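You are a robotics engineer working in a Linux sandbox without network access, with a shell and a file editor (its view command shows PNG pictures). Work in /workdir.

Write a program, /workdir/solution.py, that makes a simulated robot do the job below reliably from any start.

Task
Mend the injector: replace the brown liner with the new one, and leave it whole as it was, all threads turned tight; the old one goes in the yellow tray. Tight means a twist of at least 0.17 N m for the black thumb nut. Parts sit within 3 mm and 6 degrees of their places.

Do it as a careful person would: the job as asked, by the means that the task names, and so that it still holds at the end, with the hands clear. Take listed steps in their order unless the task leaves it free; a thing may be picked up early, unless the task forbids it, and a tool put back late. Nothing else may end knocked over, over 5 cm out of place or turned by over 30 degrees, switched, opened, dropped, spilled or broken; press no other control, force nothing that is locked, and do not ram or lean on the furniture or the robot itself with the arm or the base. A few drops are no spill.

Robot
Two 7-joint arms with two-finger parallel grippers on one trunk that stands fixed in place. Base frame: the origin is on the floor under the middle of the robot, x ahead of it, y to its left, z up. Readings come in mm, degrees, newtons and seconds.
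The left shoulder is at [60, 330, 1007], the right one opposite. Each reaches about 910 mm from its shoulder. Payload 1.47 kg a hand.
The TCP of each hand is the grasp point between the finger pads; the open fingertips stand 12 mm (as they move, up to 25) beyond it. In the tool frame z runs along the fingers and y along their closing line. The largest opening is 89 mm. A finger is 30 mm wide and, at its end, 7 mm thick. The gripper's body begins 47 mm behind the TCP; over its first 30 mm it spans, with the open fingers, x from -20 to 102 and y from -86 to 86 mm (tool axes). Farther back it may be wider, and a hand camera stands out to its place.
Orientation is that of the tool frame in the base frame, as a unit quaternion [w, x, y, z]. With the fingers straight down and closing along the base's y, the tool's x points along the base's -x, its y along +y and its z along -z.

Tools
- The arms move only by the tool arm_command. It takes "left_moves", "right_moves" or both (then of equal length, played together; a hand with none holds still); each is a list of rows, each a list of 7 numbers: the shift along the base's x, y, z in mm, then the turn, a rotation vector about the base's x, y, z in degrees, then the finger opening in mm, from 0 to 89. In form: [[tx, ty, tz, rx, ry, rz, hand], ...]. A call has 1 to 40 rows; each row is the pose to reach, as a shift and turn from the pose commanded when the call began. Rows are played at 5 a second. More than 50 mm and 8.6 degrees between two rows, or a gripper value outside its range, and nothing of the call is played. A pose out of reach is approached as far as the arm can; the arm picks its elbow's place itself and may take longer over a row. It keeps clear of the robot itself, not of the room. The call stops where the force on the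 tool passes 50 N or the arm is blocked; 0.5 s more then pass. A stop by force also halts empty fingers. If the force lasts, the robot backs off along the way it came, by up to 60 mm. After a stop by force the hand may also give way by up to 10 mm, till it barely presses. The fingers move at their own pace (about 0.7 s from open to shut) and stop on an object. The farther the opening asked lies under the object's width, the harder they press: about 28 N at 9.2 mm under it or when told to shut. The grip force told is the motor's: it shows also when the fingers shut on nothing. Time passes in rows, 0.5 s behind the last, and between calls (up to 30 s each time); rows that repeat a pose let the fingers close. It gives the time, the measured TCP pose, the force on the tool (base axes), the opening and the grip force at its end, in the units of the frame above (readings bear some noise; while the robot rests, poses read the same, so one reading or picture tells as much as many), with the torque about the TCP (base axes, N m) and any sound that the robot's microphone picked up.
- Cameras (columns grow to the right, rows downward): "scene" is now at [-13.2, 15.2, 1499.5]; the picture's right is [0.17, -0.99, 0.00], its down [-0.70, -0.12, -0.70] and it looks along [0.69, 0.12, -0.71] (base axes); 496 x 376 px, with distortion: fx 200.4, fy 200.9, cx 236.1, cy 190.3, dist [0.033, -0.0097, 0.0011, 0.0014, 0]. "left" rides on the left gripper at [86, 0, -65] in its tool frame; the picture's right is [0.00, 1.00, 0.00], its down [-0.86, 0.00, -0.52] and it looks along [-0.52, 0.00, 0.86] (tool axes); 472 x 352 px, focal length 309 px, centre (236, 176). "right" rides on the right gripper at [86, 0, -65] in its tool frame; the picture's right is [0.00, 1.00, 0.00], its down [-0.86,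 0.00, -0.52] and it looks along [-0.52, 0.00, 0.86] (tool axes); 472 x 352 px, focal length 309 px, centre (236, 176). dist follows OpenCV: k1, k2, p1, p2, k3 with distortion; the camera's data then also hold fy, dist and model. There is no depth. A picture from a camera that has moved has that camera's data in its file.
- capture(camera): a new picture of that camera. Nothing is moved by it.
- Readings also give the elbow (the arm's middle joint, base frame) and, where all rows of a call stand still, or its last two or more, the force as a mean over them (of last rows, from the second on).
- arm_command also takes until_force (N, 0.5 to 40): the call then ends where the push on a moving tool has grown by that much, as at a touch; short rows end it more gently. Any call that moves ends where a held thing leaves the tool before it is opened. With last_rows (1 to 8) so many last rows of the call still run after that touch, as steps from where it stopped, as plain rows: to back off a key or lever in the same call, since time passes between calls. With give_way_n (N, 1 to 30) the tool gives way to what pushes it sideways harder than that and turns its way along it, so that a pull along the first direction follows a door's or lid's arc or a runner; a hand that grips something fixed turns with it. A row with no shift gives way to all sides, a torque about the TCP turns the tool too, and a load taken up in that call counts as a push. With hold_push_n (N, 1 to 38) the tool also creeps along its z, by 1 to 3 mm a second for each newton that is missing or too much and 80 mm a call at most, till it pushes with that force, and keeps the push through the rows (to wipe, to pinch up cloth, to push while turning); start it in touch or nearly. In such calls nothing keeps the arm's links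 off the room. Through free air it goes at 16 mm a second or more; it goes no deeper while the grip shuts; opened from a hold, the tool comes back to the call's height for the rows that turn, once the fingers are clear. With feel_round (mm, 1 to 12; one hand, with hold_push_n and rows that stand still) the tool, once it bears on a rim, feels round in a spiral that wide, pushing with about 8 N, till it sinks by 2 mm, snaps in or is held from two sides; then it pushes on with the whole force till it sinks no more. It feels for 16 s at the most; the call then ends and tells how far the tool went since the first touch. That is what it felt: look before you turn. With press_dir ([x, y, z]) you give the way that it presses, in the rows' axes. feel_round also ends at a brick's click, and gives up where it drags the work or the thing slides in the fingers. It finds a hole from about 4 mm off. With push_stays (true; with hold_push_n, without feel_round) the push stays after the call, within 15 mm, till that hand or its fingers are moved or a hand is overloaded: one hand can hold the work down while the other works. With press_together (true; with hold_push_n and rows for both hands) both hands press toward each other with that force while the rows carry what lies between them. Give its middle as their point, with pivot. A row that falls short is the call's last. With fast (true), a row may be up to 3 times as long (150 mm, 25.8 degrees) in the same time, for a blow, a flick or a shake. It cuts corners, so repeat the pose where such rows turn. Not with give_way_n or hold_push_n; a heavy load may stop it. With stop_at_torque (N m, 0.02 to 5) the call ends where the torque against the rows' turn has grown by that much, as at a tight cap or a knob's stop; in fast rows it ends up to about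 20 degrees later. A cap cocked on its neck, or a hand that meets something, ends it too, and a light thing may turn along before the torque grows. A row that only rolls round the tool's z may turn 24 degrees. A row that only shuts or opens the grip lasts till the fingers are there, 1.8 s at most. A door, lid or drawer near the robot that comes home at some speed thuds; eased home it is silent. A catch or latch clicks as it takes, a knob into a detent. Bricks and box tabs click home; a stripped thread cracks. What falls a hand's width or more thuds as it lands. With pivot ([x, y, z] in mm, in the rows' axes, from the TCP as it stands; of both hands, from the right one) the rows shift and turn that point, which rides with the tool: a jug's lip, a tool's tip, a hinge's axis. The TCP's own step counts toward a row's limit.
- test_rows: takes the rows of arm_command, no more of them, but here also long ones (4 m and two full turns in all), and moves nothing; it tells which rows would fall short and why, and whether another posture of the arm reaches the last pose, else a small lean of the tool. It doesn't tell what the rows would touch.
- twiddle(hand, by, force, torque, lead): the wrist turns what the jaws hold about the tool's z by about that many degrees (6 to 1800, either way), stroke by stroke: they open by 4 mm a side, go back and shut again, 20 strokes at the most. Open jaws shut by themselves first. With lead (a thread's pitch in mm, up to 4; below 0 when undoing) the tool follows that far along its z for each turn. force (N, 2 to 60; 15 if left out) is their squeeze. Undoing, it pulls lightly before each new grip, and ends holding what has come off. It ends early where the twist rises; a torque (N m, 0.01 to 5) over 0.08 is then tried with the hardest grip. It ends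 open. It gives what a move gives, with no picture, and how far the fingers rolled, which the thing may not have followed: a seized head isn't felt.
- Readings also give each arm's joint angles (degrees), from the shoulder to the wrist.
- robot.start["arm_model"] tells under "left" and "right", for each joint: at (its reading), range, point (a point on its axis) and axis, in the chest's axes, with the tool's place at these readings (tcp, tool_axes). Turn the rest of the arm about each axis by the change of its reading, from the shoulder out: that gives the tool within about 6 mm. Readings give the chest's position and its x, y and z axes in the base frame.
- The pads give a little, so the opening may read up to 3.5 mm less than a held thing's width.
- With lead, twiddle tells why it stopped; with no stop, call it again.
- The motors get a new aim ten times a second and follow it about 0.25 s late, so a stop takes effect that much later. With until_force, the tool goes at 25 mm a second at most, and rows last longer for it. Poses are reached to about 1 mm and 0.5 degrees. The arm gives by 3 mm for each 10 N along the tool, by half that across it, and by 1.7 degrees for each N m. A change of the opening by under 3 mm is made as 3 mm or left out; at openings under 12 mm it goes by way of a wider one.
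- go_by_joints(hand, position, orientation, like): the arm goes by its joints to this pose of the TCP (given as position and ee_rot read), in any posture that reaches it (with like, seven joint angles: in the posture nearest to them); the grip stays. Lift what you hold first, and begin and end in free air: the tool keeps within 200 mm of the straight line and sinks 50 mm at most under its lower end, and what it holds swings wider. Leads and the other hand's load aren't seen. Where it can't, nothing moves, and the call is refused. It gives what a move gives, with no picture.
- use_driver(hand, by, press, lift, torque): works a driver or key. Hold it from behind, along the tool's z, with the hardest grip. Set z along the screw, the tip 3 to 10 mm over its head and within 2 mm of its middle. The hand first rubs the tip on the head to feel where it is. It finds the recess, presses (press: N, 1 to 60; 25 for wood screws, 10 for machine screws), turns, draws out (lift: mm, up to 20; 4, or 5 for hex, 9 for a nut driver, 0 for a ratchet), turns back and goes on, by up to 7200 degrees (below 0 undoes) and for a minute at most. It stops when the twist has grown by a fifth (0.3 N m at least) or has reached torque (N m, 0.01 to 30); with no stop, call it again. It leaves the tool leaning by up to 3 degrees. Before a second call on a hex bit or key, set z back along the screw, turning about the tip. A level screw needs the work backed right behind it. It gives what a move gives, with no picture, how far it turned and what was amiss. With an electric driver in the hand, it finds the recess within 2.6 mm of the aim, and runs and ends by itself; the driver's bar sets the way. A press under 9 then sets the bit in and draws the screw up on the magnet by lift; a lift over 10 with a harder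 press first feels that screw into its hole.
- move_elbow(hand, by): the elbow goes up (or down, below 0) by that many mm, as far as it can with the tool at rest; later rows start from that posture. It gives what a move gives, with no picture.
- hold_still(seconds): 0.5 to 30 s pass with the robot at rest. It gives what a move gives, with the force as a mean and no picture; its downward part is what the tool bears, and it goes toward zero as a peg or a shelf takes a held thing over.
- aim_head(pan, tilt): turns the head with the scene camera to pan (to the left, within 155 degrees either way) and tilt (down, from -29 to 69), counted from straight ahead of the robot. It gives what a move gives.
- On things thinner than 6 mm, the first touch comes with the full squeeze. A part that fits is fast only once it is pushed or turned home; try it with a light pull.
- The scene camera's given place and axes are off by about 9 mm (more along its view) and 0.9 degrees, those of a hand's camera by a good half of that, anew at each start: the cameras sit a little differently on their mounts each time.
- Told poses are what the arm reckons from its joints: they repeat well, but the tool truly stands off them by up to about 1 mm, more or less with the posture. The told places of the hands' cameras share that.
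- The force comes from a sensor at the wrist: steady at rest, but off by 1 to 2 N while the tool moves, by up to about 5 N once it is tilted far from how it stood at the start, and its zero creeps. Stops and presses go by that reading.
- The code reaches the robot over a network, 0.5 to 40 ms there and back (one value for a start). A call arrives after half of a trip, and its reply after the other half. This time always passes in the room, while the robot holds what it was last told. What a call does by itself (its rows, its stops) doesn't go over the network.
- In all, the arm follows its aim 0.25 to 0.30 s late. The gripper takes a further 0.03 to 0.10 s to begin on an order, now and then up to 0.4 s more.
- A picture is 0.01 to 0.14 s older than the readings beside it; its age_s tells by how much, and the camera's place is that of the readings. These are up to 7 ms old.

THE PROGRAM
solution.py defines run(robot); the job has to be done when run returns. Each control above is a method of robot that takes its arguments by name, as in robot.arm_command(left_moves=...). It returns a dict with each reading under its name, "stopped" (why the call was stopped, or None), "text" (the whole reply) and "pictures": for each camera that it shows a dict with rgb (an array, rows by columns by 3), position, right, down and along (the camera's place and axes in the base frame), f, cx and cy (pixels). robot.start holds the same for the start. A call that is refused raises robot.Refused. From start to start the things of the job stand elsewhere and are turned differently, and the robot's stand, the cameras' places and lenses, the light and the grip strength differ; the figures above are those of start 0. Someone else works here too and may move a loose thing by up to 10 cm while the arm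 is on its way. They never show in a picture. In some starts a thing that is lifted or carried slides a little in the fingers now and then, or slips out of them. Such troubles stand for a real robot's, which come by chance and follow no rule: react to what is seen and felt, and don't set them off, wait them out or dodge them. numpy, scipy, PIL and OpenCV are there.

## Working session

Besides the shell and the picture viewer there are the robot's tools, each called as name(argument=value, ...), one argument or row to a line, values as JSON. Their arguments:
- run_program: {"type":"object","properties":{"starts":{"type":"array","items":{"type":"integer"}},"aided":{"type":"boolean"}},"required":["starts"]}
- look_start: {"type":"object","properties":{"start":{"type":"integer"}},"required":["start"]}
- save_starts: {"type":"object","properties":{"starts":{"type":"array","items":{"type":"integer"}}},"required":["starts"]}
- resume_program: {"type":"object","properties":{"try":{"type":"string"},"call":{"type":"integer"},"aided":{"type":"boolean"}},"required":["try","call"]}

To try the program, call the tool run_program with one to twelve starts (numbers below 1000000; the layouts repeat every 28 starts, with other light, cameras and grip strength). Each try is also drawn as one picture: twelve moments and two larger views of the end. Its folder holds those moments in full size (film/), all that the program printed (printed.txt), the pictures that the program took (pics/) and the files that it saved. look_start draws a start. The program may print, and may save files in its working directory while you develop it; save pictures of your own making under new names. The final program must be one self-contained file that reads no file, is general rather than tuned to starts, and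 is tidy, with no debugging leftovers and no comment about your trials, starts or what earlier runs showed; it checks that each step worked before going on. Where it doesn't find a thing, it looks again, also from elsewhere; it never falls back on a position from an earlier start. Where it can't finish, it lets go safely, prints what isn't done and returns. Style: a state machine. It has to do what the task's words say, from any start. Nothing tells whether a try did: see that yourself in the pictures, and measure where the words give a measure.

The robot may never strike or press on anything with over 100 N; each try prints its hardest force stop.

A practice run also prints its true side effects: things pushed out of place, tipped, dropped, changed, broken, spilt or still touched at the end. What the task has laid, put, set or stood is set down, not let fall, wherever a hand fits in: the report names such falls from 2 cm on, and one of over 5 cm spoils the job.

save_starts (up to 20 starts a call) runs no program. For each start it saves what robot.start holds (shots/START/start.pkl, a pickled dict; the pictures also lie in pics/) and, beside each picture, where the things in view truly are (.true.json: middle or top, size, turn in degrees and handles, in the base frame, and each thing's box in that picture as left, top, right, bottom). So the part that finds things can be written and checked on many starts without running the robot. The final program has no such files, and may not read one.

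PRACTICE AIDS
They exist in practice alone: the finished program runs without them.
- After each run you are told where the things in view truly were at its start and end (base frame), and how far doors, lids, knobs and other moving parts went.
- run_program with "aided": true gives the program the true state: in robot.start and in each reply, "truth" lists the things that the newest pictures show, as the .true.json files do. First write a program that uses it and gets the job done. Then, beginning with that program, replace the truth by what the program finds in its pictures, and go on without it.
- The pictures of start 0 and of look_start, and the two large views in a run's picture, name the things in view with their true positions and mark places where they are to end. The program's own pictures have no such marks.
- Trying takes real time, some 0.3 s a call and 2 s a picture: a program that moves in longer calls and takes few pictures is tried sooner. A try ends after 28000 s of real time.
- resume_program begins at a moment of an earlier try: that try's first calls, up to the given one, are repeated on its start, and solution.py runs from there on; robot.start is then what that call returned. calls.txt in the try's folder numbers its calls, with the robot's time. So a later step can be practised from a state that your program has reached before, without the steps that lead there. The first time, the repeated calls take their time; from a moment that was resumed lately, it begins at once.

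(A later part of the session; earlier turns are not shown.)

```bash
cd /workdir/dev; cat p6_world.py p7_plan.py
```

```text
# ---------------------------------------------------------------- what is where

LINER_SEAT, NUT_SEAT, THREAD_LENGTH = 16.0, FLANGE_TOP + BAR_THICK, 5.0
HOVER, LOOKOUT = BENCH + 152.0, BENCH + 240.0


class Part:
    """A loose part. Its place is 'injector', 'holder', 'bench' (standing), 'astray', 'hand', 'tray' or 'lost'.
    Its pose is in the tool's frame while it is held, else in the base frame."""

    def __init__(self, name, shape, width, span, floor, seat, rim, rests):
        marked = shape[2 if shape is HEAD else -1]
        self.name, self.shape, self.colour = name, shape, marked.colour
        self.core = np.outer(np.linspace(marked.low + 2, marked.high - 2, 12), UP)  # its axis where it has that colour
        self.width = width      # its diameter where it is gripped
        self.span = span        # the stretch of its axis where it is gripped
        self.floor = floor      # how far over its foot the fingertips stay
        self.seat = seat        # its pose in the injector's frame
        self.rim = rim          # the height in that frame at which it stands when it misses its hole or pin
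        self.opening = width + (9.5 if shape is NUT else 14)
        self.reversible = len(shape) == 1
        self.middle = (corners_of(shape).min(0) + corners_of(shape).max(0)) / 2
        self.rests = rests      # the tilts at which it rests, each with how far from it it may be let go
        self.least_share = 0.35 if shape is HEAD else 0.5       # of its outline that shows where it is
        self.least_fill = 0.2 if shape is HEAD else 0.5         # of its core that shows its colour
        self.place, self.pose = 'injector', None
        self.thread = 'on' if shape is NUT else None      # then 'off', 'snug' and 'tight'
        self.lean = 0.0         # the hand's pitch for putting it down
        self.square = True      # whether it sits in the fingers well enough to be fitted
        self.misses = []        # the hand's yaws and pitches that have been tried since it was last lifted

    def turned_over(self, pose):
        return pose @ shift(z=self.shape[0].high) @ turn(x=180)


class World:
    """What the robot knows about the things on the bench."""

    def __init__(self, hand):
        self.hand = hand
        self.nuts = [Part(f'the {name} thumb nut', NUT, width=24.4, span=(6.5, 20), floor=5.0,
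                          seat=shift(x, 0, NUT_SEAT), rim=STUD_TOP, rests={0: 10, 49: 6, 90: 12, 180: 0})
                     for name, x in (('first', STUD_X), ('second', -STUD_X))]
        self.head = Part('the head', HEAD, width=22.0, span=(10, 35), floor=12.0,
                         seat=shift(z=FLANGE_TOP), rim=STUD_TOP, rests={0: 42, 90: 0, 101: 0, 180: 0})
        self.ring = Part('the seal ring', RING, width=15.7, span=(0, 8.6), floor=1.8,
                         seat=shift(z=FLANGE_TOP), rim=LINER_SEAT + LINER_LENGTH, rests={0: 40, 90: 0})
        self.old, self.new = (Part(name, shape, width=6.35, span=(52, LINER_LENGTH), floor=63.0,
                                   seat=shift(z=LINER_SEAT), rim=FLANGE_TOP, rests={0: 1, 90: 0})
                              for name, shape in (('the brown liner', OLD_LINER), ('the new liner', NEW_LINER)))
        self.new.place = 'holder'
        self.parts = [*self.nuts, self.head, self.ring, self.old, self.new]
        self.injector = self.holder = self.tray = None
        self.room = self.margin = None
        self.back = np.inf      # where the clutter at the back of the bench begins

    def first(self, *places, but=None):
        return next((part for part in self.parts if part.place in places and part is not but), None)

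    def seat_of(self, part):
        return part.seat @ shift(z=THREAD_LENGTH if part.thread == 'off' else 0.0)

    def pose_of(self, part):
        if part.place == 'injector':
            return self.injector @ self.seat_of(part)
        return self.hand.pose @ part.pose if part.place == 'hand' else part.pose

    def gap_under(self, part):
        """How far a part is over its seat."""
        return self.pose_of(part)[2, 3] - BENCH - self.seat_of(part)[2, 3]

    def lose(self, part):
        part.pose, part.place = self.pose_of(part), 'lost'

    def set_holder(self, pose):
        self.holder, self.new.pose, self.new.place = pose, pose @ shift(z=HOLDER_FLOOR), 'holder'

    def set_bench(self, plan):
        self.room, self.margin = plan.room(self.injector[:3, 3])
        bare = self.room[:, np.abs(Plan.YS - self.injector[1, 3]) < 300] > 0
        self.back = float(np.percentile((bare * Plan.XS[:, None]).max(0)[bare.any(0)], 10))

    def assembly(self):
        """The shape of the injector with the parts that are on it."""
        shape = list(BODY)
        for part in self.parts:
            if part.place == 'injector':
                shape += moved(part.shape, *self.seat_of(part)[[0, 2], 3])
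        return shape

    def scene(self, *without):
        """All known prisms with their poses, but for those of the given parts and shapes."""
        things = [(BODY, self.injector), (HOLDER, self.holder), (TRAY, self.tray)]
        things = [(shape, pose) for shape, pose in things if not any(shape is thing for thing in without)]
        things += [(part.shape, self.pose_of(part)) for part in self.parts
                   if part not in without and part.place not in ('lost', 'tray')]
        return [item for shape, pose in things if pose is not None for item in placed(shape, pose)]

    def cruising_height(self, pitch):
        """The height at which the hand and its load pass over everything, on the way to this pitch."""
        held = self.first('hand')
        top = max(apply(pose, prism.corners())[:, 2].max() for prism, pose in self.scene(held))
        points = corners_of(finger_shape(20))
        if held:
            points = np.vstack([points, apply(held.pose, corners_of(held.shape))])
        hang = max(-apply(stance([0, 0, 0], 0, angle), points)[:, 2].min()
                   for angle in np.linspace(self.hand.pitch, pitch, 6))
        return max(HOVER, top + hang + (40 if held is self.head and not held.square else 14))

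    def sight(self, name, shape, others, pictures, known, guesses):
        """The pose of a thing that stands on the bench about where it stood or, if that fits clearly better, about
        where it is guessed to be."""
        fits = []
        for start in (known, *(aligned(guess, known) for guess in guesses)):
            def pose(numbers):
                return start @ shift(*numbers[:2]) @ turn(z=numbers[2])

            numbers, marks = fit_edges(steady_views(pictures, shape, others, pose), [8, 8, 6], (8, 5, 3, 2, 2),
                                       leeway=1.0 if len(pictures) == 1 else 1.6)
            share, count = pooled(marks)
            dbg(name, pose(numbers)[:3, 3] - known[:3, 3], wrap(yaw_of(pose(numbers)) - yaw_of(known)), share, count)
            fits.append((share * (count >= 40) if start is known else share * (count >= 100) - 0.1, pose(numbers)))
        merit, pose = best_of(fits)
        if merit < 0.6:
            raise Trouble(f"{name} isn't where it was")
        return pose

    def sight_injector(self, *pictures, guesses=()):
        others = self.scene(BODY, *(part for part in self.parts if part.place == 'injector'))
        self.injector = self.sight('the injector', self.assembly(), others, pictures, self.injector, guesses)

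    def sight_tray(self, *pictures, guesses=()):
        self.tray = self.sight('the tray', TRAY_OUTSIDE, self.scene(TRAY), pictures, self.tray, guesses)

    def sight_part(self, part, pictures, start, sigmas, radii=(10, 6, 4, 3, 2), frame=None):
        """Fits a part's outline to pictures, shifting and turning it in the given frame or its own. Gives its pose,
        and the share of its outline that was seen."""
        frame = start if frame is None else frame
        others = self.scene(part)

        def pose(numbers):
            return frame @ nudge(numbers) @ inverse(frame) @ start

        items = steady_views(pictures, part.shape, others, pose)
        numbers, marks = fit_edges(items, np.maximum(sigmas, 1e-3), radii, spacing=1.5)
        share, count = pooled(marks)
        dbg(part.name, part.place, numbers, share, count)
        return pose(numbers), share * (count >= 6)

    def stands_there(self, part, pictures, doubt=0.0):
        """Whether pictures show a standing part about where it stood. If so, its place is corrected."""
        pose, share = self.sight_part(part, pictures, part.pose, [8, 8, 0, 0, 0, 10 * (part is self.head)])
        if share > part.least_share + doubt:
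            part.pose = pose
        return share > part.least_share + doubt

    def is_seated(self, part, pictures):
        """Whether pictures show a part in its place on the injector."""
        seat = self.injector @ self.seat_of(part)
        pose, share = self.sight_part(part, pictures, seat, [0.5, 0.5, 4, 0, 0, 0], (6, 4, 3, 2))
        aside, over = apart(pose[:3, 3], seat[:3, 3]), pose[2, 3] - seat[2, 3]
        return share > part.least_share and aside < 2 and -7 < over < (7 if part.thread == 'on' else 3)

    def find_again(self, pictures):
        """Notes where pictures show the injector, the tray and the holder, which may have been moved."""
        plan = Plan(pictures)
        for sight, (score, pose) in ((self.sight_injector, plan.find_slab('teal', 150, 120, PLATE_TOP)),
                                     (self.sight_tray, plan.find_slab('yellow', 130, 110, 18))):
            if score > 0.55:
                with suppress(Trouble):
                    sight(*pictures, guesses=[pose, pose @ turn(z=90)])
        score, pose = plan.find_rod('blue', 40, 78)
        dbg('again', 'rod', score, pose[:3, 3])
        if self.new.place in ('holder', 'lost') and score > 0.45 and apart(pose[:3, 3], self.injector[:3, 3]) > 80:
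            self.set_holder(pose)

    def lies_in_tray(self, part, pictures):
        """Whether pictures show most of a liner on the tray's floor."""
        floor = np.stack(np.meshgrid(np.arange(-60, 61), np.arange(-50, 51), TRAY_FLOOR + 3), -1)[:, :, 0]
        area = Plan(pictures, placed(TRAY, self.tray)).presence(part.colour, apply(self.tray, floor), 0.5).sum()
        dbg('area', area)
        return area > 0.3 * part.width * LINER_LENGTH

    def identify(self, part, pictures, spot):
        """Finds how a part lies near a spot: at one of the tilts at which it rests, or leaning on something. Tells
        whether it is there."""
        plan = Plan(pictures, self.scene(part))
        liking = -np.linalg.norm(Plan.GRID - at(spot, 0), axis=2) / 100
        spot = next(plan.find_specks(part.colour, part.width, liking), spot)
        ground = plan.scene + placed(WORKTOP, shift(z=BENCH))

        def rate(pose, change, free):
            frame = shift(*apply(pose, part.middle))
            start = frame @ change @ inverse(frame) @ pose
            pose, share = self.sight_part(part, pictures, start, [3, 3, 2, free, free, 6], (6, 3, 2, 2), frame)
            gap = distance_to(ground, apply(pose, edges_of(part.shape))).min()
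            fill = plan.presence(part.colour, apply(pose, part.core)[None], untold=0.5).mean()
            dbg('fit', tilt_of(pose), share, gap, fill)
            return share - 0.01 * free - 0.04 * max(abs(gap) - 1.5, 0) - max(part.least_fill - fill, 0), pose

        resting = best_of(rate(pose, turn(z=yaw), 0) for tilt in part.rests
                          for pose in plan.find_poses(part.shape, part.colour, spot, tilt)
                          for yaw in (np.arange(0, 180, 12) if part is self.head and tilt in (0, 180) else [0]))
        leaning = best_of(rate(pose, shift(), 6) for pose in plan.find_poses(part.shape, part.colour, spot, None))
        for change in np.random.default_rng(0).normal(size=(40, 6)) * [2, 2, 2, 6, 6, 4]:
            if part is self.head and max(resting[0], leaning[0]) < 0.5:
                leaning = best_of([leaning, rate(leaning[1], nudge(change), 6)])
        merit, pose = best_of([resting, leaning])
        if merit < part.least_share:
            return False
        if part.reversible and pose[2, 2] < 0:
            pose = part.turned_over(pose)
        part.pose, part.place = aligned(pose, part.pose), 'astray'
        return True


# ---------------------------------------------------------------- where to grip and where to put down

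LEAST_PITCH, MOST_PITCH, TRAY_PITCH, ROLL_RANGE = -60.0, 30.0, -45.0, 150.0
DROP = 13.0     # how far over its resting place a small part may be let go, where the fingers can't get lower


class Obstacles:
    """What the hand has to keep clear of while it deals with a part."""

    def __init__(self, world, part, also=()):
        self.back, self.scene = world.back, [*world.scene(part), *also]
        self.points = np.vstack([apply(pose, edges_of([prism])) for prism, pose in self.scene])
        self.gripper = gripper_shape(part.opening)
        self.gripper_points = edges_of(self.gripper, 10.0)

    def distance(self, points):
        behind = self.back + 0.5 * (points[:, 2] - BENCH) - points[:, 0]
        return float(min(behind.min(), distance_to(self.scene, points).min()))

    def clearance(self, tool):
        return min(self.distance(apply(tool, self.gripper_points)),
                   distance_to(placed(self.gripper, tool), self.points).min())


class Planner:
    """Chooses the hand's poses. A choice is (merit, position, yaw, pitch, ...)."""

    def __init__(self, hand, world):
        self.hand, self.world = hand, world

    def yaws(self, spot, first, spacing):
        """Yaws that the last joint allows at a spot."""
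        middle = self.hand.mid_yaw(spot)
        offsets = wrap(first - middle + np.arange(0, 360, spacing))
        return middle + offsets[np.abs(offsets) < ROLL_RANGE]

    def possible(self, choices, obstacles):
        """The choices that the arm reaches and at which the hand comes down clear of everything, the best first."""
        rated, choices = [], sorted(choices, key=lambda choice: choice[0])
        while choices or rated:
            if choices and (not rated or choices[-1][0] + 35 > rated[-1][0]):
                merit, position, yaw, pitch, *rest = choices.pop()
                slack = self.hand.slack(stance(position + 35 * UP, yaw, pitch))
                if slack > 3 and obstacles.clearance(stance(position, yaw, pitch)) > 0.2:
                    clear = min(obstacles.clearance(stance(position + rise * UP, yaw, pitch)) for rise in (12, 35, 60))
                    if clear > 0.2:
                        rated.append((merit + 0.5 * min(slack, 25) + 1.5 * min(clear, 15), position, yaw, pitch, *rest))
                        rated.sort(key=lambda choice: choice[0])
                continue
            _, position, yaw, pitch, *rest = rated.pop()
            if not pitch or self.hand.can_reach(position, yaw, pitch, self.world.cruising_height(pitch)):
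                dbg('choice', position, yaw, pitch, *rest)
                yield (position, yaw, pitch, *rest)

    def grasp(self, part, pose, plain, must_gain=False):
        """How to grip a plainly standing part with an upright hand, or another so as to turn it upright or nearer to it
        or, failing that, to carry it as it is: the position, yaw and pitch, the pitch for putting it down, and whether
        it then stands."""
        choices = []
        for pose in [pose, part.turned_over(pose)] if part.reversible and not plain else [pose]:
            spot, axis = pose[:3, 3], pose[:3, 2]
            first, spacing = (bearing(axis), 180) if 15 < tilt_of(pose) < 165 else (yaw_of(pose), 15 if plain else 30)
            for yaw in self.yaws(spot, first, spacing):
                slant = float(np.degrees(np.arctan2(axis @ heading(yaw), axis[2])))
                for pitch, lean, merit in self.swings(part, slant, plain, must_gain):
                    stands = abs(slant - lean + pitch) < 15
                    merit += self.liking(part, pose, yaw) - 0.03 * abs(yaw - self.hand.yaw)
                    merit -= sum(40 for tried in part.misses if length(np.subtract(tried, (yaw, pitch))) < 20)
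                    for hold, position in self.finger_places(part, pose, plain, yaw, pitch, lean, stands):
                        choices.append((merit + hold, position, yaw, pitch, lean, stands))
        plate = placed(HEAD[:1], pose) if part is self.world.head and not plain else ()
        return next(self.possible(choices, Obstacles(self.world, part, plate)), None)

    def bar_grasp(self, part):
        """The position, yaw and pitch for gripping the head by its bar, beside the neck, if it lies on its side."""
        pose, choices = part.pose, []
        if part is not self.world.head or abs(pose[2, 1]) < 0.55:
            return None
        for yaw in self.yaws(pose[:3, 3], yaw_of(pose), 180):
            for x, depth, pitch in product((33, -33, 42, -42, 51, -51), (4, -2, -7), (0.0, -20.0, 20.0, -40.0)):
                tips = apply(pose, [x, 0, BAR_THICK / 2]) + (15 * abs(np.sin(np.radians(pitch))) - depth) * UP
                position = tips - fingertip(BAR_THICK) * stance(tips, yaw, pitch)[:3, 2]
                merit = 3 * depth - 1.6 * abs(x) - abs(pitch) - 0.03 * abs(yaw - self.hand.yaw)
                choices.append((merit, position, yaw, pitch))
        return next(self.possible(choices, Obstacles(self.world, part, placed(HEAD[1:3], pose))), None)

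    def can_grip(self, part):
        return self.grasp(part, part.pose, part.place == 'bench') or self.bar_grasp(part)

    def swings(self, part, slant, plain, must_gain):
        """Pitches for gripping and for putting down a part whose axis slants so, and their merit."""
        leaning = (-15.0, -30.0, -45.0, LEAST_PITCH, 15.0, MOST_PITCH)
        if plain:
            leaning = () if must_gain else (-20.0, -40.0, MOST_PITCH)
        for pitch in (0.0, *leaning):
            if part is self.world.old:
                yield pitch, TRAY_PITCH, -0.6 * abs(wrap(slant + pitch - TRAY_PITCH - 90, 180)) - 0.2 * abs(pitch)
                continue
            aims = [(wrap(slant - side * tilt), leeway, 160 - tilt) for tilt, leeway in part.rests.items()
                    for side in ((1, -1) if tilt else (1,)) if not tilt or tilt < abs(slant) - 20]
            for swing, leeway, merit in aims + [(0.0, 0, 0)] * (not must_gain):
                lean = round(float(np.clip(pitch + swing, LEAST_PITCH, MOST_PITCH)), 1)
                missing = abs(pitch + swing - lean)
                if missing < leeway + 0.1:
                    yield pitch, lean, merit - 0.6 * missing - 0.12 * (abs(pitch) + abs(lean)) - 25 * bool(pitch)

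    def liking(self, part, pose, yaw):
        """The camera is to look along the injector's bar, and the head is to go back the way round that it was."""
        injector = self.world.injector
        if part is self.world.head or part is self.world.ring and part.place == 'injector':
            along = abs(wrap(yaw - yaw_of(pose), 180)) < 5
            fitting = wrap(yaw - yaw_of(pose) + yaw_of(injector) - self.hand.mid_yaw(injector[:3, 3]))
            return 25.0 * along + 50.0 * (tilt_of(pose) < 15 and abs(fitting) < ROLL_RANGE - 10)
        return 0.0

    def finger_places(self, part, pose, plain, yaw, pitch, lean, stands):
        """Positions of the TCP at which the pads cover much of the part's axis, and their merit. The fingers' corners
        stay over what the part rests on, now and when it is put down."""
        across, _, along = stance([0, 0, 0], yaw, pitch)[:3, :3].T
        down = (stance([0, 0, 0], yaw, pitch) @ inverse(stance([0, 0, 0], yaw, lean)))[:3, :3] @ -UP
        axis = apply(pose, np.outer(np.arange(part.span[0] + 0.5, part.span[1]), UP))
        aside, ahead = (values.ravel() for values in np.meshgrid(np.arange(-20, 20.1, 1.0), np.arange(-4, 22, 0.5)))
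        tips = axis.mean(0) + np.outer(aside, across) + np.outer(ahead, along)
        corners = tips[:, None] + np.outer([15, -15], across)
        offsets = axis - axis.mean(0)
        inside = np.minimum(15 - np.abs(offsets @ across - aside[:, None]), ahead[:, None] - offsets @ along)
        covered = np.clip(inside / 4, 0, 1).sum(1)
        body = apply(pose, corners_of(part.shape))
        drop = np.maximum((corners @ down).max(1) - (body @ down).max() + (part.floor if stands else 1.0), 0)
        allowed = (covered >= 3) & ((drop <= DROP) | (part is self.world.old))
        if part is self.world.head or part.place == 'injector':
            allowed &= apply(inverse(pose), corners)[..., 2].min(1) >= part.floor - 0.01
        if part is self.world.head and not plain:
            way = np.array([rise * UP - back * along for rise in (0, 8, 16, 24) for back in (0, 8, 16, 24, 32)])
            edges = apply(inverse(pose), corners[allowed][:, :, None] + way)
            allowed[allowed] = HEAD[0].distance(edges * [0, 1, 1]).min((1, 2), initial=np.inf) > 2
        merit = 2 * np.minimum(covered, 8) + 0.3 * covered - 0.8 * drop * (part is not self.world.old)
        merit -= 0.15 * np.abs(aside)
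        ground = body[:, 2].min() + min(1.8, part.width / 12)
        for height in (ground, BENCH + PLATE_TOP + 1) if not plain and ground < BENCH + PLATE_TOP else (ground,):
            rating = np.where(allowed & (corners[..., 2].min(1) >= height - 0.01), merit, -np.inf)
            if np.isfinite(rating.max()):
                yield float(rating.max()), tips[rating.argmax()] - fingertip(part.width) * along

    def rest(self, part, yaw, pitch, height):
        """For the TCP over the origin: its height when the held part or a finger touches a level at the given height,
        and the part's corners then."""
        tool = stance([0, 0, 0], yaw, pitch)
        body = apply(tool @ part.pose, corners_of(part.shape))
        rise = height - min(body[:, 2].min(), apply(tool, corners_of(finger_shape(part.width)))[:, 2].min())
        return rise, body + rise * UP

    def parking(self, part):
        """The position, yaw and pitch for setting the held part down on bare bench, well away from its edges. The best
        place is kept for the head. A part that doesn't sit squarely in the fingers is put where the hand can get a
        better grip on it."""
        hand, world, obstacles = self.hand, self.world, Obstacles(self.world, part)
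        tilt = tilt_of(stance([0, 0, 0], 0, part.lean) @ part.pose)
        stands = (min(tilt, 180 - tilt) if part.reversible else tilt) < part.rests[0] + 4
        spacing = 5 if stands else 16
        cells = Plan.GRID[::spacing, ::spacing].reshape(-1, 3)
        reach = np.linalg.norm(cells - at(hand.shoulder, 0), axis=1)
        cells, reach = (values[(world.room[Plan.cells(cells)] > 32) & (reach < 690)] for values in (cells, reach))
        cost = np.linalg.norm(cells - at(world.injector[:3, 3], 0), axis=1) + np.maximum(reach - 600, 0) * 0.9
        cost += np.maximum(130 - world.margin[Plan.cells(cells)], 0) * 1.5
        if part is not world.head:
            cramped = np.maximum(52 - world.room[Plan.cells(cells)], 0)
            kept = world.head.pose[:3, 3] if world.head.place == 'bench' else cells[np.argmin(cost + 20 * cramped)]
            cost += 0.5 * np.maximum(150 - np.linalg.norm(cells - at(kept, 0), axis=1), 0)
        for cell in cells[np.argsort(cost)]:
            choices = []
            for yaw in self.yaws(cell, hand.mid_yaw(cell), 22.5):
                rise, body = self.rest(part, yaw, part.lean, BENCH)
                position = at(cell - body.mean(0), rise)
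                body = np.linspace(body, body.mean(0), 4).reshape(-1, 3) + at(position, 0)
                if world.room[Plan.cells(body)].min() > 16 and obstacles.distance(body) > 32:
                    merit = -0.03 * abs(yaw - hand.yaw) - 0.05 * abs(yaw - hand.mid_yaw(cell))
                    choices.append((merit, position, yaw, part.lean))
            for choice in self.possible(choices, obstacles):
                pose = stance(*choice) @ part.pose
                gap = apply(pose, corners_of(part.shape))[:, 2].min() - BENCH
                pose = upright(pose) if stands else shift(z=-gap) @ pose
                if part.square or self.grasp(part, pose, stands, True):
                    return choice
        raise Trouble('there is no free place on the bench')

    def discarding(self, part):
        """The position, yaw and pitch for laying the held liner in the tray, as nearly level as may be."""
        middle, choices = self.world.tray[:3, 3], []
        for pitch in (TRAY_PITCH, -30.0, -15.0, 0.0):
            for yaw in self.hand.mid_yaw(middle) + np.arange(-60, 61, 15):
                rise, body = self.rest(part, yaw, pitch, BENCH + TRAY_FLOOR + 1)
                position = at(middle - 0.7 * body.mean(0), rise)
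                merit = BENCH - body[:, 2].mean() - 0.02 * abs(yaw - self.hand.mid_yaw(middle))
                choices.append((merit, position, yaw, pitch))
        return next(self.possible(choices, Obstacles(self.world, part)), None)

    def fitting_yaw(self, part):
        """The yaw for fitting the held part: with the camera along the bar if the hand is upright."""
        hand, world = self.hand, self.world
        seat = world.injector @ world.seat_of(part)
        if part is world.head:
            first = yaw_of(seat) - yaw_of(stance([0, 0, 0], 0) @ part.pose)
            return self.yaws(seat[:3, 3], first, 180)[0]
        if not part.lean:
            return hand.easy_yaw(seat[:3, 3], yaw_of(seat))
        choices, obstacles = [], Obstacles(world, part)
        for yaw in self.yaws(seat[:3, 3], yaw_of(seat), 15):
            position = seat[:3, 3] - (stance([0, 0, 0], yaw, part.lean) @ part.pose)[:3, 3]
            clear = obstacles.clearance(stance(position + (DROP + 10) * UP, yaw, part.lean))
            choices.append((2 * min(clear, 12), position + 65 * UP, yaw, part.lean))
        for _, yaw, _ in self.possible(choices, obstacles):
            return yaw
        raise Trouble(f'the hand has no way to fit {part.name}')
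```

```bash
cd /workdir/dev; sed -n 1,300p p8_job.py
```

```text
# ---------------------------------------------------------------- the job

STROKE, SNUG, TIGHT = 270.0, 0.12, 0.17
SURVEY = [((430, 330, 1080), 45), ((470, 160, 1080), 15), ((480, -30, 1080), -10)]
MOST_TROUBLES, MOST_STEPS = 16, 260


class Job:
    """The state machine. Each state is a method that returns the next one."""

    def __init__(self, robot):
        self.robot = robot
        self.hand = Hand(robot, 'left')
        self.world = World(self.hand)
        self.planner = Planner(self.hand, self.world)
        self.part = None            # the part that is being worked on
        self.focus = None           # where the hand was at the last trouble
        self.pulled = np.zeros(3)   # how far the robot has slid the injector
        self.troubles = 0

    def run(self, state):
        """Goes from state to state. A trouble leads to `recover`; too many, or a hopeless one, to `give_up`."""
        steps = 0
        while state:
            dbg('==', state.__name__, self.part and self.part.name, self)
            steps += 1
            try:
                if steps > MOST_STEPS and state == self.decide:
                    raise Hopeless("the job doesn't get on")
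                state = state()
            except (Trouble, self.robot.Refused) as trouble:
                print(f'{state.__name__}: {trouble}')
                self.troubles += 1
                self.focus = self.hand.position
                if state == self.give_up:
                    state = self.report
                elif self.troubles > MOST_TROUBLES or isinstance(trouble, Hopeless):
                    state = self.give_up
                else:
                    state = self.recover

    # ---- moves that several states share

    def rise(self, pitch=None):
        """Takes the hand up over everything."""
        hand = self.hand
        height = self.world.cruising_height(hand.pitch if pitch is None else pitch)
        if hand.position[2] < height - 2:
            hand.go(hand.within_reach(at(hand.position, height), 3, hand.yaw, hand.pitch), pitch=hand.pitch)
        return height

    def travel(self, position, yaw, pitch=0.0):
        """Goes over everything to above a place, or as near to it as the arm reaches."""
        height = max(self.rise(pitch), position[2])
        self.hand.go(self.hand.within_reach(at(position, height), 3, yaw, pitch), yaw, pitch)

    def look_round(self, place, height, count=4):
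        """Pictures from over a place, with the hand rolled on between them."""
        hand = self.hand
        spot = hand.within_reach([min(place[0], self.world.back + 0.5 * (height - BENCH) - 140), place[1], height])
        way = 1 if hand.yaw - hand.mid_yaw(hand.position) < 0 else -1
        self.travel(spot, hand.mid_yaw(spot) - way * (180 - 180 / count))
        pictures = [hand.look()]
        for _ in range(count - 1):
            hand.roll(way * 360 / count)
            pictures.append(hand.look())
        return pictures

    def sink(self, position, careful=14.0, within=0.6):
        """Goes down to a place, slowly at the last. Tells by how much it fell short."""
        hand = self.hand
        if hand.position[2] > position[2] + careful + 2:
            if hand.move_to(position + careful * UP, 4.0, 5.0) > 2:
                return length(position - hand.position)
        hand.go(at(position, hand.position[2]), pitch=hand.pitch, within=within)
        return hand.move_to(position)

    def reach_down(self, position):
        short = self.sink(position)
        if short > 2:
            raise Trouble(f'the fingers met something {short:.0f} mm too early')

    def lift(self, height):
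        if self.hand.move_to(self.hand.position + height * UP, 6.0, 2.5) > 2:
            raise Trouble(f"{self.part.name} doesn't come free")

    def let_go(self, part, place):
        part.pose, part.place = self.world.pose_of(part), place
        self.hand.open_to(part.opening)

    def confirm(self, part):
        """Makes sure that a part sits in its place on the injector: by one picture or, in doubt, by four."""
        hand, world = self.hand, self.world
        self.rise()
        for doubt in (False, True):
            pictures = self.look_round(world.pose_of(part)[:3, 3], HOVER) if doubt else [hand.look()]
            world.sight_injector(*pictures)
            if world.is_seated(part, pictures):
                return
        raise Trouble(f"{part.name} isn't seen in its place")

    # ---- finding the things

    def prepare(self):
        """Puts the right arm out of the way and brings the left one into a plain posture."""
        other = Hand(self.robot, 'right')
        other.unwind(np.array([330.0, -480.0, 1100.0]), -45)
        self.hand.unwind(np.array(SURVEY[0][0], float), SURVEY[0][1])
        return self.survey

    def survey(self):
        """Finds the things, and measures how the camera sits on the hand from views all round the injector."""
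        hand, world = self.hand, self.world
        pictures = []
        for position, yaw in SURVEY:
            hand.go(np.add(position, [15 * (self.troubles % 3), 40 * (self.troubles % 4), 0]), yaw, -12)
            pictures.append(hand.look())
        score, start = Plan(pictures).find_slab('teal', 150, 120, PLATE_TOP)
        dbg('slab', score)
        if score < 0.5:
            raise Trouble("the injector isn't seen")
        world.injector = start
        for height in (LOOKOUT, HOVER + 3):
            position = hand.within_reach(at(start[:3, 3], height))
            hand.go(position, hand.mid_yaw(position) + np.sign(hand.yaw - hand.mid_yaw(position)) * 135)
            pictures += self.look_round(position, height)
        start, mount = Plan(pictures[-8:-4]).find_slab('teal', 150, 120, PLATE_TOP)[1], hand.mount

        def locate(picture):
            return lambda n: (picture.tool @ mount @ nudge(n[:6]), start @ shift(*n[6:8]) @ turn(z=n[8]))

        numbers, marks = fit_edges([(picture, world.assembly(), [], locate(picture)) for picture in pictures],
                                   [10, 10, 10, 2, 2, 2, 8, 8, 5], [14, 10, 6, 4, 3, 2, 2])
        dbg('calibration', numbers, np.array([good / max(tried, 1) for good, tried in marks]) * 100)
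        if any(good <= 0.55 * tried for good, tried in marks[-8:]):
            raise Trouble("the views of the injector don't agree")
        hand.mount, world.injector = mount @ nudge(numbers[:6]), locate(pictures[0])(numbers)[1]
        for picture in pictures:
            picture.pose = picture.tool @ hand.mount
        plan = Plan(pictures)
        (tray_score, tray), (rod_score, holder) = plan.find_slab('yellow', 130, 110, 18), plan.find_rod('blue', 40, 78)
        dbg('injector', world.injector[:3, 3], yaw_of(world.injector), 'tray', tray_score, tray[:3, 3], 'holder', rod_score, holder[:3, 3])
        if tray_score < 0.5 or rod_score < 0.2:
            raise Trouble("the tray or the new liner isn't seen")
        world.tray = tray
        world.set_holder(holder)
        world.set_bench(plan)
        return self.decide

    def recover(self):
        """After a trouble: lets go of what isn't held properly, and takes the hand up."""
        hand, world = self.hand, self.world
        if world.room is None:
            hand.go(at(hand.position, max(hand.position[2], LOOKOUT)), within=30)
            return self.prepare
        if not hand.holding and self.part:
            world.lose(self.part)
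            hand.open_to(max(self.part.opening, hand.width + 4))
        self.rise()
        return self.search

    def search(self):
        """Looks the bench over for things that have been moved and for a lost part, from one place after another."""
        hand, world = self.hand, self.world
        self.part = part = world.first('hand') or world.first('lost')
        middle = world.injector[:3, 3]
        places = [self.focus, middle, *(middle + [x, y, 0] for x in (-60, 90) for y in (-220, 220, 420))]
        tried = []
        for place in places:
            if not hand.holding:
                hand.open_to(80)
                self.travel(at(hand.position, LOOKOUT), hand.yaw)
                if hand.contorted:
                    hand.unwind(hand.position, hand.mid_yaw(hand.position))
            pictures = self.look_round(place, HOVER if hand.holding else LOOKOUT)
            world.find_again(pictures)
            if not part or part.place != 'lost':
                return self.decide
            liking = -np.linalg.norm(Plan.GRID - at(self.focus, 0), axis=2) / 1000
            liking[(world.margin < 2) | (Plan.GRID[..., 0] > world.back + 10)] = -np.inf
            specks = Plan(pictures, world.scene(part)).find_specks(part.colour, part.width, liking)
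            for spot, _ in zip(specks, range(3)):
                if all(apart(spot, other) > 15 for other in tried):
                    tried.append(spot)
                    if self.inspect(part, spot):
                        return self.decide
        raise Hopeless(f"{part.name} isn't found where the hand can get at it")

    def inspect(self, part, spot):
        """Looks closely at a spot where a lost part may be. Tells whether it is there."""
        world = self.world
        pictures = self.look_round(spot, max(HOVER, spot[2] + 70))
        if apart(spot, world.injector[:3, 3]) < 90:
            world.sight_injector(*pictures)
            if world.is_seated(part, pictures):
                part.place = 'injector'
                return True
        over_tray = distance_to(placed(TRAY, world.tray), at(spot, BENCH + 2)) < 0
        if part is world.old and over_tray and world.lies_in_tray(part, pictures):
            part.place = 'tray'
            return True
        for other in world.parts:
            near = other.place == 'bench' and apart(other.pose[:3, 3], spot) < 90
            if near and not world.stands_there(other, pictures):
                world.lose(other)
        if not world.identify(part, pictures, spot):
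            return False
        if part is not world.old and tilt_of(part.pose) < 6 and abs(part.pose[2, 3] - BENCH) < 2.5:
            part.pose, part.place = upright(part.pose), 'bench'
        dbg('found', part.name, part.place, apply(part.pose, part.middle), tilt_of(part.pose), bearing(part.pose[:3, 2]))
        if world.first('lost', 'astray', but=part) or self.planner.can_grip(part):
            return True
        world.lose(part)
        return False

    # ---- choosing the next step

    def decide(self):
        """Picks the next step from where the parts are."""
        world = self.world
        self.part = world.first('hand') or world.first('lost') or self.next_astray() or self.next_part()
        part = self.part
        if not part:
            return self.finish
        if part.place == 'hand':
            if part is world.old:
                return self.discard
            return self.fit if part.square and part is self.next_part() else self.park
        if part.place == 'lost':
            self.focus = part.pose[:3, 3]
            return self.search
        if part.place != 'astray' and self.shortfall() > 0:
            self.part = None
            return self.pull_nearer
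        if part.place == 'injector' and part.thread:
            if world.old.place == 'injector':
                return self.unscrew
            return self.tighten if part.thread == 'snug' else self.screw
        return self.take

    def next_astray(self):
        """A part that has fallen; of several, one that the others leave room to grip."""
        astray = [part for part in self.world.parts if part.place == 'astray']
        return next((part for part in astray if part is astray[-1] or self.planner.can_grip(part)), None)

    def next_part(self):
        """The part whose turn it is: outermost first till the old liner is out, then innermost first."""
        world = self.world
        if world.old.place == 'injector':
            return world.first('injector')
        waiting = [part for part in (world.new, world.ring, world.head, *world.nuts)
                   if part.place != 'injector' or part.thread in ('on', 'off')]
        return next(iter(waiting + [nut for nut in world.nuts if nut.thread != 'tight']), None)

    # ---- sliding the injector

    def shortfall(self):
        """By how much the injector stands too far off for the upright hand."""
        spots = [at(apply(self.world.injector, [x, 0, 0]), z)
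                 for x, z in ((STUD_X, HOVER), (-STUD_X, HOVER), (0, HOVER + 25))]
        return 6.0 - min(self.hand.slack(stance(spot, 0)) for spot in spots)

    def pull_nearer(self):
        """Slides the injector toward the shoulder, just far enough."""
        outward = heading(bearing(self.world.injector[:3, 3] - self.hand.shoulder))
        self.slide_injector(-(self.shortfall() + 10) * outward)
        return self.decide

    def slide_injector(self, way):
        """Takes the injector by its column, with the hand leaning for reach, and slides it over the bench."""
        hand, world = self.hand, self.world
        hand.open_to(62)
        for _ in range(2):
            middle = world.injector[:3, 3]
            yaw = hand.mid_yaw(middle) + wrap(yaw_of(world.injector) - hand.mid_yaw(middle), 180)
            self.travel(middle, yaw, -25)
            world.sight_injector(hand.look())
        self.reach_down(at(world.injector[:3, 3] + 10 * heading(yaw), BENCH + 83))
        hand.grip(44.5)
        before = hand.position
        try:
            hand.slide(way, 4.0)
        finally:
            self.pulled += at(hand.position - before, 0)
            world.injector = shift(*at(hand.position - before, 0)) @ world.injector
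            hand.open_to(62)
        self.rise()
        world.sight_injector(hand.look())

    # ---- the nuts

    def reach_nut(self, nut, way):
        """Brings the open fingers round a nut on its stud, with the wrist wound back for a stroke that way."""
        hand, world = self.hand, self.world
        hand.open_to(nut.opening)
        spot = world.pose_of(nut)[:3, 3]
        self.travel(spot, hand.mid_yaw(spot) - way * STROKE / 2)
        world.sight_injector(hand.look())
```

```bash
cd /workdir/dev; sed -n 300,560p p8_job.py; cat t_case.py; cat debug.py; cat build.sh
```

```text
        world.sight_injector(hand.look())
        height = BENCH + nut.seat[2, 3] + 8.5 + fingertip(nut.width)
        self.reach_down(at(world.pose_of(nut)[:3, 3], height))
        return height

    def stroke(self, nut, degrees, **options):
        """Grips a nut and turns it. Tells whether it turned all the way."""
        whole = self.hand.roll(degrees, opening=nut.width - 10, **options)
        self.hand.check_grip(nut.width)
        self.hand.holding = False
        return whole

    def wind_back(self, nut, way, height):
        """Opens the fingers round a nut, and turns the wrist back for another stroke that way."""
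        hand = self.hand
        degrees = hand.mid_yaw(hand.position) - way * STROKE / 2 - hand.yaw
        hand.roll(degrees, opening=nut.opening, rise=height - hand.position[2])

    def unscrew(self):
        """Turns a nut back, stroke by stroke, till a light pull lifts it."""
        hand, world, nut = self.hand, self.world, self.part
        height = self.reach_nut(nut, 1)
        for _ in range(14):
            self.stroke(nut, STROKE)
            if not hand.touch(4 * UP, 3.0, 1.0):
                dbg('off after', _ + 1)
                nut.thread = 'off'
                self.hold(nut, shift(z=4) @ world.pose_of(nut), 0.0, True)
                self.lift(14)
                return self.decide
            self.wind_back(nut, 1, height)
        raise Trouble(f"{nut.name} doesn't come off")

    def screw(self):
        """Runs a nut down till it is snug."""
        nut = self.part
        height = self.reach_nut(nut, -1)
        for _ in range(12):
            if not self.stroke(nut, -STROKE, rise=-0.8, stop_at_torque=SNUG):
                dbg('snug after', _ + 1)
                self.hand.open_to(nut.opening)
                nut.thread = 'snug'
                self.confirm(nut)
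                return self.decide
            self.wind_back(nut, -1, height)
        raise Trouble(f"{nut.name} doesn't run down")

    def tighten(self):
        """Turns a snug nut on in small steps till the twist at the resting wrist is well over what is asked."""
        hand, nut = self.hand, self.part
        self.reach_nut(nut, -1)
        nut.thread = 'on'
        hand.play([[0] * 6] * 3)
        zero = hand.twist
        self.stroke(nut, 0)
        for turned in np.arange(5, STROKE, 5):
            hand.roll(-5)
            dbg('twist', turned, hand.twist - zero)
            if hand.twist - zero > TIGHT + (0.1 if turned < 120 else 0.05):
                hand.open_to(nut.opening)
                nut.thread = 'tight'
                self.confirm(nut)
                return self.decide
        raise Trouble(f"{nut.name} doesn't get tight")

    # ---- carrying parts

    def hold(self, part, pose, lean, square):
        """Notes how a part sits in the shut fingers."""
        self.hand.check_grip(part.width)
        part.pose, part.place, part.lean, part.square = inverse(self.hand.pose) @ pose, 'hand', lean, square
        gripped = apply(part.pose, np.mean(part.span) * UP)
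        part.pose = shift(y=-gripped[1]) @ part.pose
        dbg('held', gripped, self.hand.width, lean, square)

    def sight_standing(self, part):
        """Looks at a standing part from two sides or, if that leaves a doubt, from four."""
        for count, doubt in ((2, 0.1), (4, 0.0)):
            if self.world.stands_there(part, self.look_round(part.pose[:3, 3], HOVER, count), doubt):
                return
        raise Trouble(f"{part.name} isn't where it was")

    def take(self):
        """Looks at a part, grips it and lifts it free."""
        hand, world, part = self.hand, self.world, self.part
        hand.open_to(part.opening)
        spot, plain = world.pose_of(part)[:3, 3], part.place != 'astray'
        if part.place == 'injector':
            self.travel(spot, hand.easy_yaw(spot, yaw_of(world.injector)))
            world.sight_injector(hand.look())
        elif plain:
            self.sight_standing(part)
        pose = world.pose_of(part)
        grasp = self.planner.grasp(part, pose, plain)
        if not grasp and part.place == 'astray':
            return self.take_by_bar
        if not grasp:
            raise Trouble(f'the hand has no way to grip {part.name}')
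        position, yaw, pitch, lean, stands = grasp
        part.misses += [(yaw, pitch)] * (not plain)
        self.travel(position, yaw, pitch)
        self.reach_down(position)
        hand.grip(part.width)
        if part.reversible and (stance(position, yaw, lean) @ inverse(stance(position, yaw, pitch)) @ pose)[2, 2] < 0:
            pose = part.turned_over(pose)
        top = HOLDER_TOP if part.place == 'holder' else part.rim if pose[2, 3] > BENCH + 14 else 0.0
        self.hold(part, pose, lean, stands and (part is world.new or plain and not pitch))
        self.lift(max(8.0, BENCH + top + 6 - pose[2, 3]))
        part.misses = []
        return self.decide

    def take_by_bar(self):
        """Takes the lying head by its bar, where its neck can't be got at, to lay it down in a better place."""
        hand, part = self.hand, self.part
        grasp = self.planner.bar_grasp(part)
        if not grasp:
            raise Trouble(f'the hand has no way to grip {part.name}')
        self.travel(*grasp)
        self.reach_down(grasp[0])
        hand.grip(BAR_THICK)
        slant = np.degrees(np.arctan(part.pose[2, 2] / part.pose[2, 1]))
        pose = part.pose @ shift(z=BAR_THICK / 2) @ turn(x=slant) @ shift(z=-BAR_THICK / 2)
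        part.pose, part.place, part.lean, part.square = inverse(hand.pose) @ pose, 'hand', grasp[2], False
        self.lift(20)
        return self.decide

    def park(self):
        """Sets the held part down on the bench."""
        hand, world, part = self.hand, self.world, self.part
        position, yaw, pitch = self.planner.parking(part)
        self.travel(position, yaw, pitch)
        short = self.sink(position - 9 * UP, 24, 1.5)
        dbg('short', short)
        if not 0 < short < 22:
            world.room[np.linalg.norm(Plan.GRID - at(position, 0), axis=2) < 50] = 0
            raise Trouble(f"{part.name} didn't come to rest on the bench")
        if not part.square:
            hand.slide(UP)
        self.let_go(part, 'bench' if part.square and short < 12 else 'lost')
        part.pose = upright(part.pose)
        self.rise()
        return self.decide

    def discard(self):
        """Lays the old liner in the tray, and looks whether it lies there."""
        hand, world, part = self.hand, self.world, self.part
        for _ in range(2):
            choice = self.planner.discarding(part)
            if not choice:
                raise Trouble('the hand has no way to the tray')
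            self.travel(*choice)
            world.sight_tray(hand.look())
        short = self.sink(choice[0] - 8 * UP, 24, 1.5)
        dbg('short', short)
        if short > 20:
            raise Trouble(f'{part.name} met something over the tray')
        hand.slide(2.5 * UP)
        self.let_go(part, 'tray')
        hand.move_to(hand.position + 25 * UP, 4.0, 5.0)
        self.rise()
        hand.open_to(80)
        picture = hand.look()
        world.sight_tray(picture)
        if not world.lies_in_tray(part, [picture]):
            raise Trouble(f"{part.name} isn't seen in the tray")
        return self.decide

    def fit(self):
        """Puts the held part in its place on the injector."""
        hand, world, part = self.hand, self.world, self.part
        depth = part.rim - world.seat_of(part)[2, 3]
        for attempt in range(4):
            self.line_up(part, 12, attempt == 0)
            picture = hand.look()
            world.sight_injector(picture)
            self.sight_held(part, picture)
            self.line_up(part, 6)
            if not self.sink(hand.position - (world.gap_under(part) + 8) * UP, 44):
                raise Trouble(f'{part.name} met nothing where its seat should be')
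            dbg('gap', world.gap_under(part), hand.reading('ft_force'))
            if attempt and world.gap_under(part) > depth - 3:
                self.feel_in()
            if 2.5 < world.gap_under(part) < depth - 3:
                hand.move_to(hand.position - (world.gap_under(part) + 2) * UP, 7.0)
                dbg('pushed', world.gap_under(part), hand.reading('ft_force'))
            if world.gap_under(part) < min(depth / 2, DROP + 5):
                self.let_go(part, 'injector')
                hand.move_to(hand.position + 12 * UP, 4.0, 5.0)
                self.confirm(part)
                return self.decide
            self.lift(depth + 6 - world.gap_under(part))
        part.square = False
        raise Trouble(f"{part.name} doesn't go into its place")

    def sight_held(self, part, picture):
        """Corrects from a picture how a part sits in the fingers, where it may have slid."""
        hand, world = self.hand, self.world
        pose = world.pose_of(part)
        frame = shift(*apply(pose, np.mean(part.span) * UP)) @ turn(z=hand.yaw)
        sigmas = [0.7, 0.5, 3, 0, 0, 3 * (part is world.head)]
        pose, share = world.sight_part(part, [picture], pose, sigmas, (8, 5, 3, 2), frame)
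        if share > part.least_share + 0.1:
            part.pose = inverse(hand.pose) @ pose
        elif part is world.head:
            part.square = False
            raise Trouble(f'{part.name} sits askew in the fingers')

    def line_up(self, part, gap, from_afar=False):
        """Holds a part with this gap over its place on the injector."""
        hand, world = self.hand, self.world
        yaw = self.planner.fitting_yaw(part) if from_afar or not part.lean else hand.yaw
        foot = (stance([0, 0, 0], yaw, part.lean) @ part.pose)[:3, 3]
        position = apply(world.injector, at(part.seat[:3, 3], part.rim + gap)) - foot
        if from_afar:
            self.travel(position, yaw, part.lean)
        hand.go(position, yaw, part.lean, within=1.5 if gap > 6 else 0.4)

    def feel_in(self):
        """Feels round for the hole with the part resting on its rim."""
        self.hand.play([[0] * 6] * 5, hold_push_n=5.0, feel_round=4.0, press_dir=[0.0, 0.0, -1.0])
        dbg('felt', self.hand.reply['stopped'])

    # ---- ending

    def finish(self):
        """Slides the injector back if it was pulled nearer, looks it over once more and takes the hand away."""
        world = self.world
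        if length(self.pulled) > 15:
            self.slide_injector(-self.pulled)
        pictures = self.look_round(world.injector[:3, 3], HOVER, 2)
        world.sight_injector(*pictures)
        for self.part in (world.head, *world.nuts):
            if not world.is_seated(self.part, pictures):
                raise Trouble(f"{self.part.name} isn't seen in its place")
        self.part = None
        self.travel(np.array(SURVEY[0][0], float), 90)
        return self.report

    def give_up(self):
        """Sets down what the hand holds and takes the hand away."""
        self.part = self.world.first('hand')
        if self.hand.holding and self.part:
            self.park()
        self.hand.open_to(max(self.hand.opening, min(self.hand.width + 10, 89)))
        if self.world.room is not None:
            self.travel(np.array(SURVEY[0][0], float), 90)
        return self.report

    def report(self):
        """Prints what isn't done."""
        world = self.world
        undone = [f'{part.name} is not in its place' for part in world.parts
                  if part.place != ('tray' if part is world.old else 'injector')]
        undone += [f'{nut.name} has not been tightened' for nut in world.nuts if nut.thread != 'tight']
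        print('Not done: ' + '; '.join(undone) + '.' if undone else 'The injector is mended.')


def run(robot):
    job = Job(robot)
    job.run(job.prepare)
exec(open('/workdir/dev/t_plan.py').read().split("if __name__")[0])
src=open('/workdir/dev/t_why.py').read(); exec(src[src.index('def why'):src.index("if __name__=='__main__'")])
NAMES=['black thumb nut','black thumb nut','injector head','graphite seal ring','brown liner','new liner']
def case(run,s,v):
    r=R(); r.start=pickle.load(open(f'/workdir/shots/{s%28}/start.pkl','rb')); r.test_rows=lambda **k: {'text':'every row is in reach'}
    h=Hand(r,'left'); w=World(h); d=f'/workdir/runs/{run}_start{s}/'
    ck=pickle.load(open(sorted(glob.glob(d+'ck*.pkl'))[0],'rb')); vars(w).update(ck['world']); h.reply=ck['reply']
    k=pickle.load(open(d+f'v{v:03d}.pkl','rb'))['known']; w.injector,w.tray,w.holder=k['injector'],k['tray'],k['holder']
    for p,q in zip(w.parts,k['parts']): p.place,p.pose,p.thread=q
    ps=[load(d+f'v{j:03d}.pkl') for j in range(v-3,v+1)]
    return h,w,Planner(h,w),w.parts[k['part']],ps
if __name__=='__main__':
  for a in sys.argv[1:]:
    run,s,v=a.split(':'); h,w,pl,part,ps=case(run,int(s),int(v))
    ts=[t for p in ps for t in true(p,NAMES[w.parts.index(part)])]; t=min(ts,key=lambda t:min([apart(t['centre'],q.pose[:3,3]) if q.place=='bench' and q is not part else 99 for q in w.parts]+[60])*-1 if t['centre'][2]<800 else 0)
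    ok=w.identify(part,ps,np.array(t['centre'],float))
    print(a,part.name,'true',t['centre'],t['tilt'],'ident',ok,apply(part.pose,part.middle),round(tilt_of(part.pose)),'reach %.0f back %.0f'%(apart(part.pose[:3,3],h.shoulder),w.back))
    if tilt_of(part.pose)<6 and part is not w.old: part.pose,part.place=upright(part.pose),'bench'
    print('  ',pl.grasp(part,part.pose,part.place=='bench'))
    from collections import Counter
    print('  ',Counter((p,r) for y,p,r in why(h,w,pl,part,part.pose)).most_common(14))
    print('  ',cycle(h,w,pl,part,part.pose,part.place=='bench')[0])


# ======== development logging, checkpoints and made-up drops
import pickle as _pickle, time as _time, builtins as _builtins, glob as _glob
np.set_printoptions(precision=1, suppress=True, linewidth=250)
_LOG = []
_LAST = {}
_LOGF = open('log.txt', 'w')
_look = Hand.look
def _logged_look(self):
    p = _look(self)
    job = _LAST.get('job'); w = job.world
    _LOG.append(1)
    known = dict(injector=w.injector, tray=w.tray, holder=w.holder, parts=[(q.place, q.pose, q.thread) for q in w.parts], part=w.parts.index(job.part) if job.part else None)
    _pickle.dump(dict(data=_LAST['pic'], tool=p.tool, width=self.width, mount=self.mount, truth=_LAST.get('truth'), clock=self.reply['clock'], tag=_LAST.get('tag'), state=_LAST.get('state'), known=known), open('v%03d.pkl' % (len(_LOG) - 1), 'wb'))
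    return p
Hand.look = _logged_look
class _Spy:
    def __init__(s, robot):
        s.r = robot; s.start = robot.start; s.Refused = robot.Refused; s.f = open('trace.txt', 'w'); s.n = 0
    def __getattr__(s, name):
        def call(**kw):
            if name == 'arm_command' and _LAST.get('drop'): kw = _LAST['drop'](s, kw)
            s.n += 1
            r = getattr(s.r, name)(**kw)
            if name == 'capture':
                _LAST['pic'] = r['pictures'][kw['camera']]; _LAST['truth'] = r.get('truth')
                s.f.write('%d capture %s v%03d\n' % (s.n, kw['camera'], len(_LOG)))
            elif 'clock' in r and 'left_position' in r:
                rows = kw.get('left_moves')
                arg = ('%dx%s' % (len(rows), np.round(rows[-1], 1)) if rows else '') + ''.join(' %s=%s' % (k, v) for k, v in kw.items() if not k.endswith('_moves') and k not in ('like', 'orientation'))
                ex = ' | '.join(l for l in r['text'].split('\n') if not l.startswith(('clock', 'left_', 'right_', 'chest', 'head pan', 'left joints', 'right joints')))
                s.f.write('%d %.1f %s %s -> %s w%.1f g%.0f F%s T%s J%s %s\n' % (s.n, r['clock'], name[:3], arg, r['left_position'], r['left_width'], r['left_grasp_force'], r['left_ft_force'], r['left_ft_torque'], [round(j) for j in r['left_joint angles']], ex[:260]))
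                _LAST['clock'] = r['clock']
            _LAST['n'] = s.n
            s.f.flush()
            return r
        return call
def _state_of(job):
    h, w = job.hand, job.world
    return dict(hand={k: v for k, v in vars(h).items() if k not in ('robot', 'reply')}, reply={k: v for k, v in h.reply.items() if k not in ('pictures', 'truth')},
                world={k: v for k, v in vars(w).items() if k in ('injector', 'holder', 'tray', 'room', 'margin', 'back')},
                parts=[{k: v for k, v in vars(p).items() if k in ('place', 'pose', 'thread', 'lean', 'square', 'misses')} for p in w.parts],
                job=dict(focus=job.focus, pulled=job.pulled, troubles=job.troubles), n=_LAST.get('n', 0))
def _restore(robot, d):
    job = Job.__new__(Job); h = Hand.__new__(Hand); vars(h).update(d['hand']); h.robot = robot; h.reply = d['reply']
    job.robot, job.hand, job.world, job.part = robot, h, World(h), None
    job.planner = Planner(h, job.world); vars(job.world).update(d['world']); vars(job).update(d['job'])
    for p, q in zip(job.world.parts, d['parts']): vars(p).update(q)
    return job
def dbg(*a):
    if a[0] == '==':
        job = a[-1]; a = a[:-1]; _LAST['job'] = job; _LAST['state'] = a[1]
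        if _time.time() - _LAST.setdefault('t0', _time.time()) > CFG.get('cap', 1500): raise SystemError('real time cap')
        if a[1] == 'decide':
            _pickle.dump(_state_of(job), open('ck%04d.pkl' % _LAST.get('n', 0), 'wb'))
            if CFG.get('until') and eval(CFG['until'], dict(w=job.world, left=_LAST.get('wanted'))): raise SystemExit
            return
        _plan_drop(job, a[1])
    _builtins.print('[%d %.0fs v%d]' % (_LAST.get('n', 0), _LAST.get('clock', 0), len(_LOG) - 1), *[round(float(x), 2) if isinstance(x, (float, np.floating)) else x for x in a], file=_LOGF, flush=True)
def print(*a):
    dbg('!!', *a)
    if a[0].startswith(('The inj', 'Not done')): _builtins.print(a[0][:60])
_RNG = None
def _plan_drop(job, state):
    """Opens the fingers for a moment somewhere in a carry, to practise what follows a slip."""
    _LAST['drop'] = None
    wanted = _LAST.setdefault('wanted', None)
    if wanted is None:
        wanted = _LAST['wanted'] = list(CFG.get('drops', []))
        if CFG.get('random'):
            options = CFG.get('options', [(k, 'park') for k in range(4)] + [(4, 'discard')] + [(k, 'fit') for k in (0, 1, 2, 3, 5)])
            wanted += [options[i] for i in _RNG.choice(len(options), CFG['random'], replace=False)]
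    key = (job.world.parts.index(job.part), state) if job.part else None
    if key not in wanted: return
    wanted.remove(key)
    left = [int(_RNG.integers(*CFG.get('rows', (1, 22))))]
    def hook(spy, kw):
        rows = kw['left_moves']
        if not job.hand.holding: return kw
        if len(rows) < left[0]:
            left[0] -= len(rows); return kw
        _LAST['drop'] = None
        k = max(left[0] - 1, 0)
        rows = rows[:k] + [r[:6] + [job.part.width + 6] for r in (rows[k:] + rows[-1:] * 3)[:3]]
        dbg('DROP', job.part.name, k)
        spy.n += 1
        spy.r.arm_command(left_moves=rows)
        return dict(left_moves=[[0.0] * 6 + [job.hand.opening]] * 3)
    _LAST['drop'] = hook
def run(robot):
    global _RNG
    t = _time.time(); spy = _Spy(robot)
    _RNG = np.random.default_rng([CFG.get('salt', 0), int(abs(sum(robot.start.get('left_position', [0])) * 10))])
    try:
        if CFG.get('resume'):
            d = _pickle.load(open(CFG['resume'], 'rb')); job = _restore(spy, d); spy.n = _LAST['n'] = d['n']
            job.run(job.decide)
        else:
            job = Job(spy); job.run(job.prepare)
    except SystemExit: _builtins.print('enough')
    finally: dbg('real time %.0f s' % (_time.time() - t))
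#!/bin/bash
# build.sh [final]  : debug build keeps lines with dbg( ; final drops them.  CFG='dict(...)' sets debug options; EXTRA=file appended
cd /workdir/dev
cat p1_geom.py p2_model.py p3_fit.py p4_find.py p5_hand.py p6_world.py p7_plan.py p8_job.py > all.py
if [ "$1" = final ]; then grep -v 'dbg(' all.py > ../solution.py; else (cat all.py; echo; echo "CFG = ${CFG:-dict()}"; cat debug.py ${EXTRA}) > ../solution.py; fi
python3 -m py_compile ../solution.py
```

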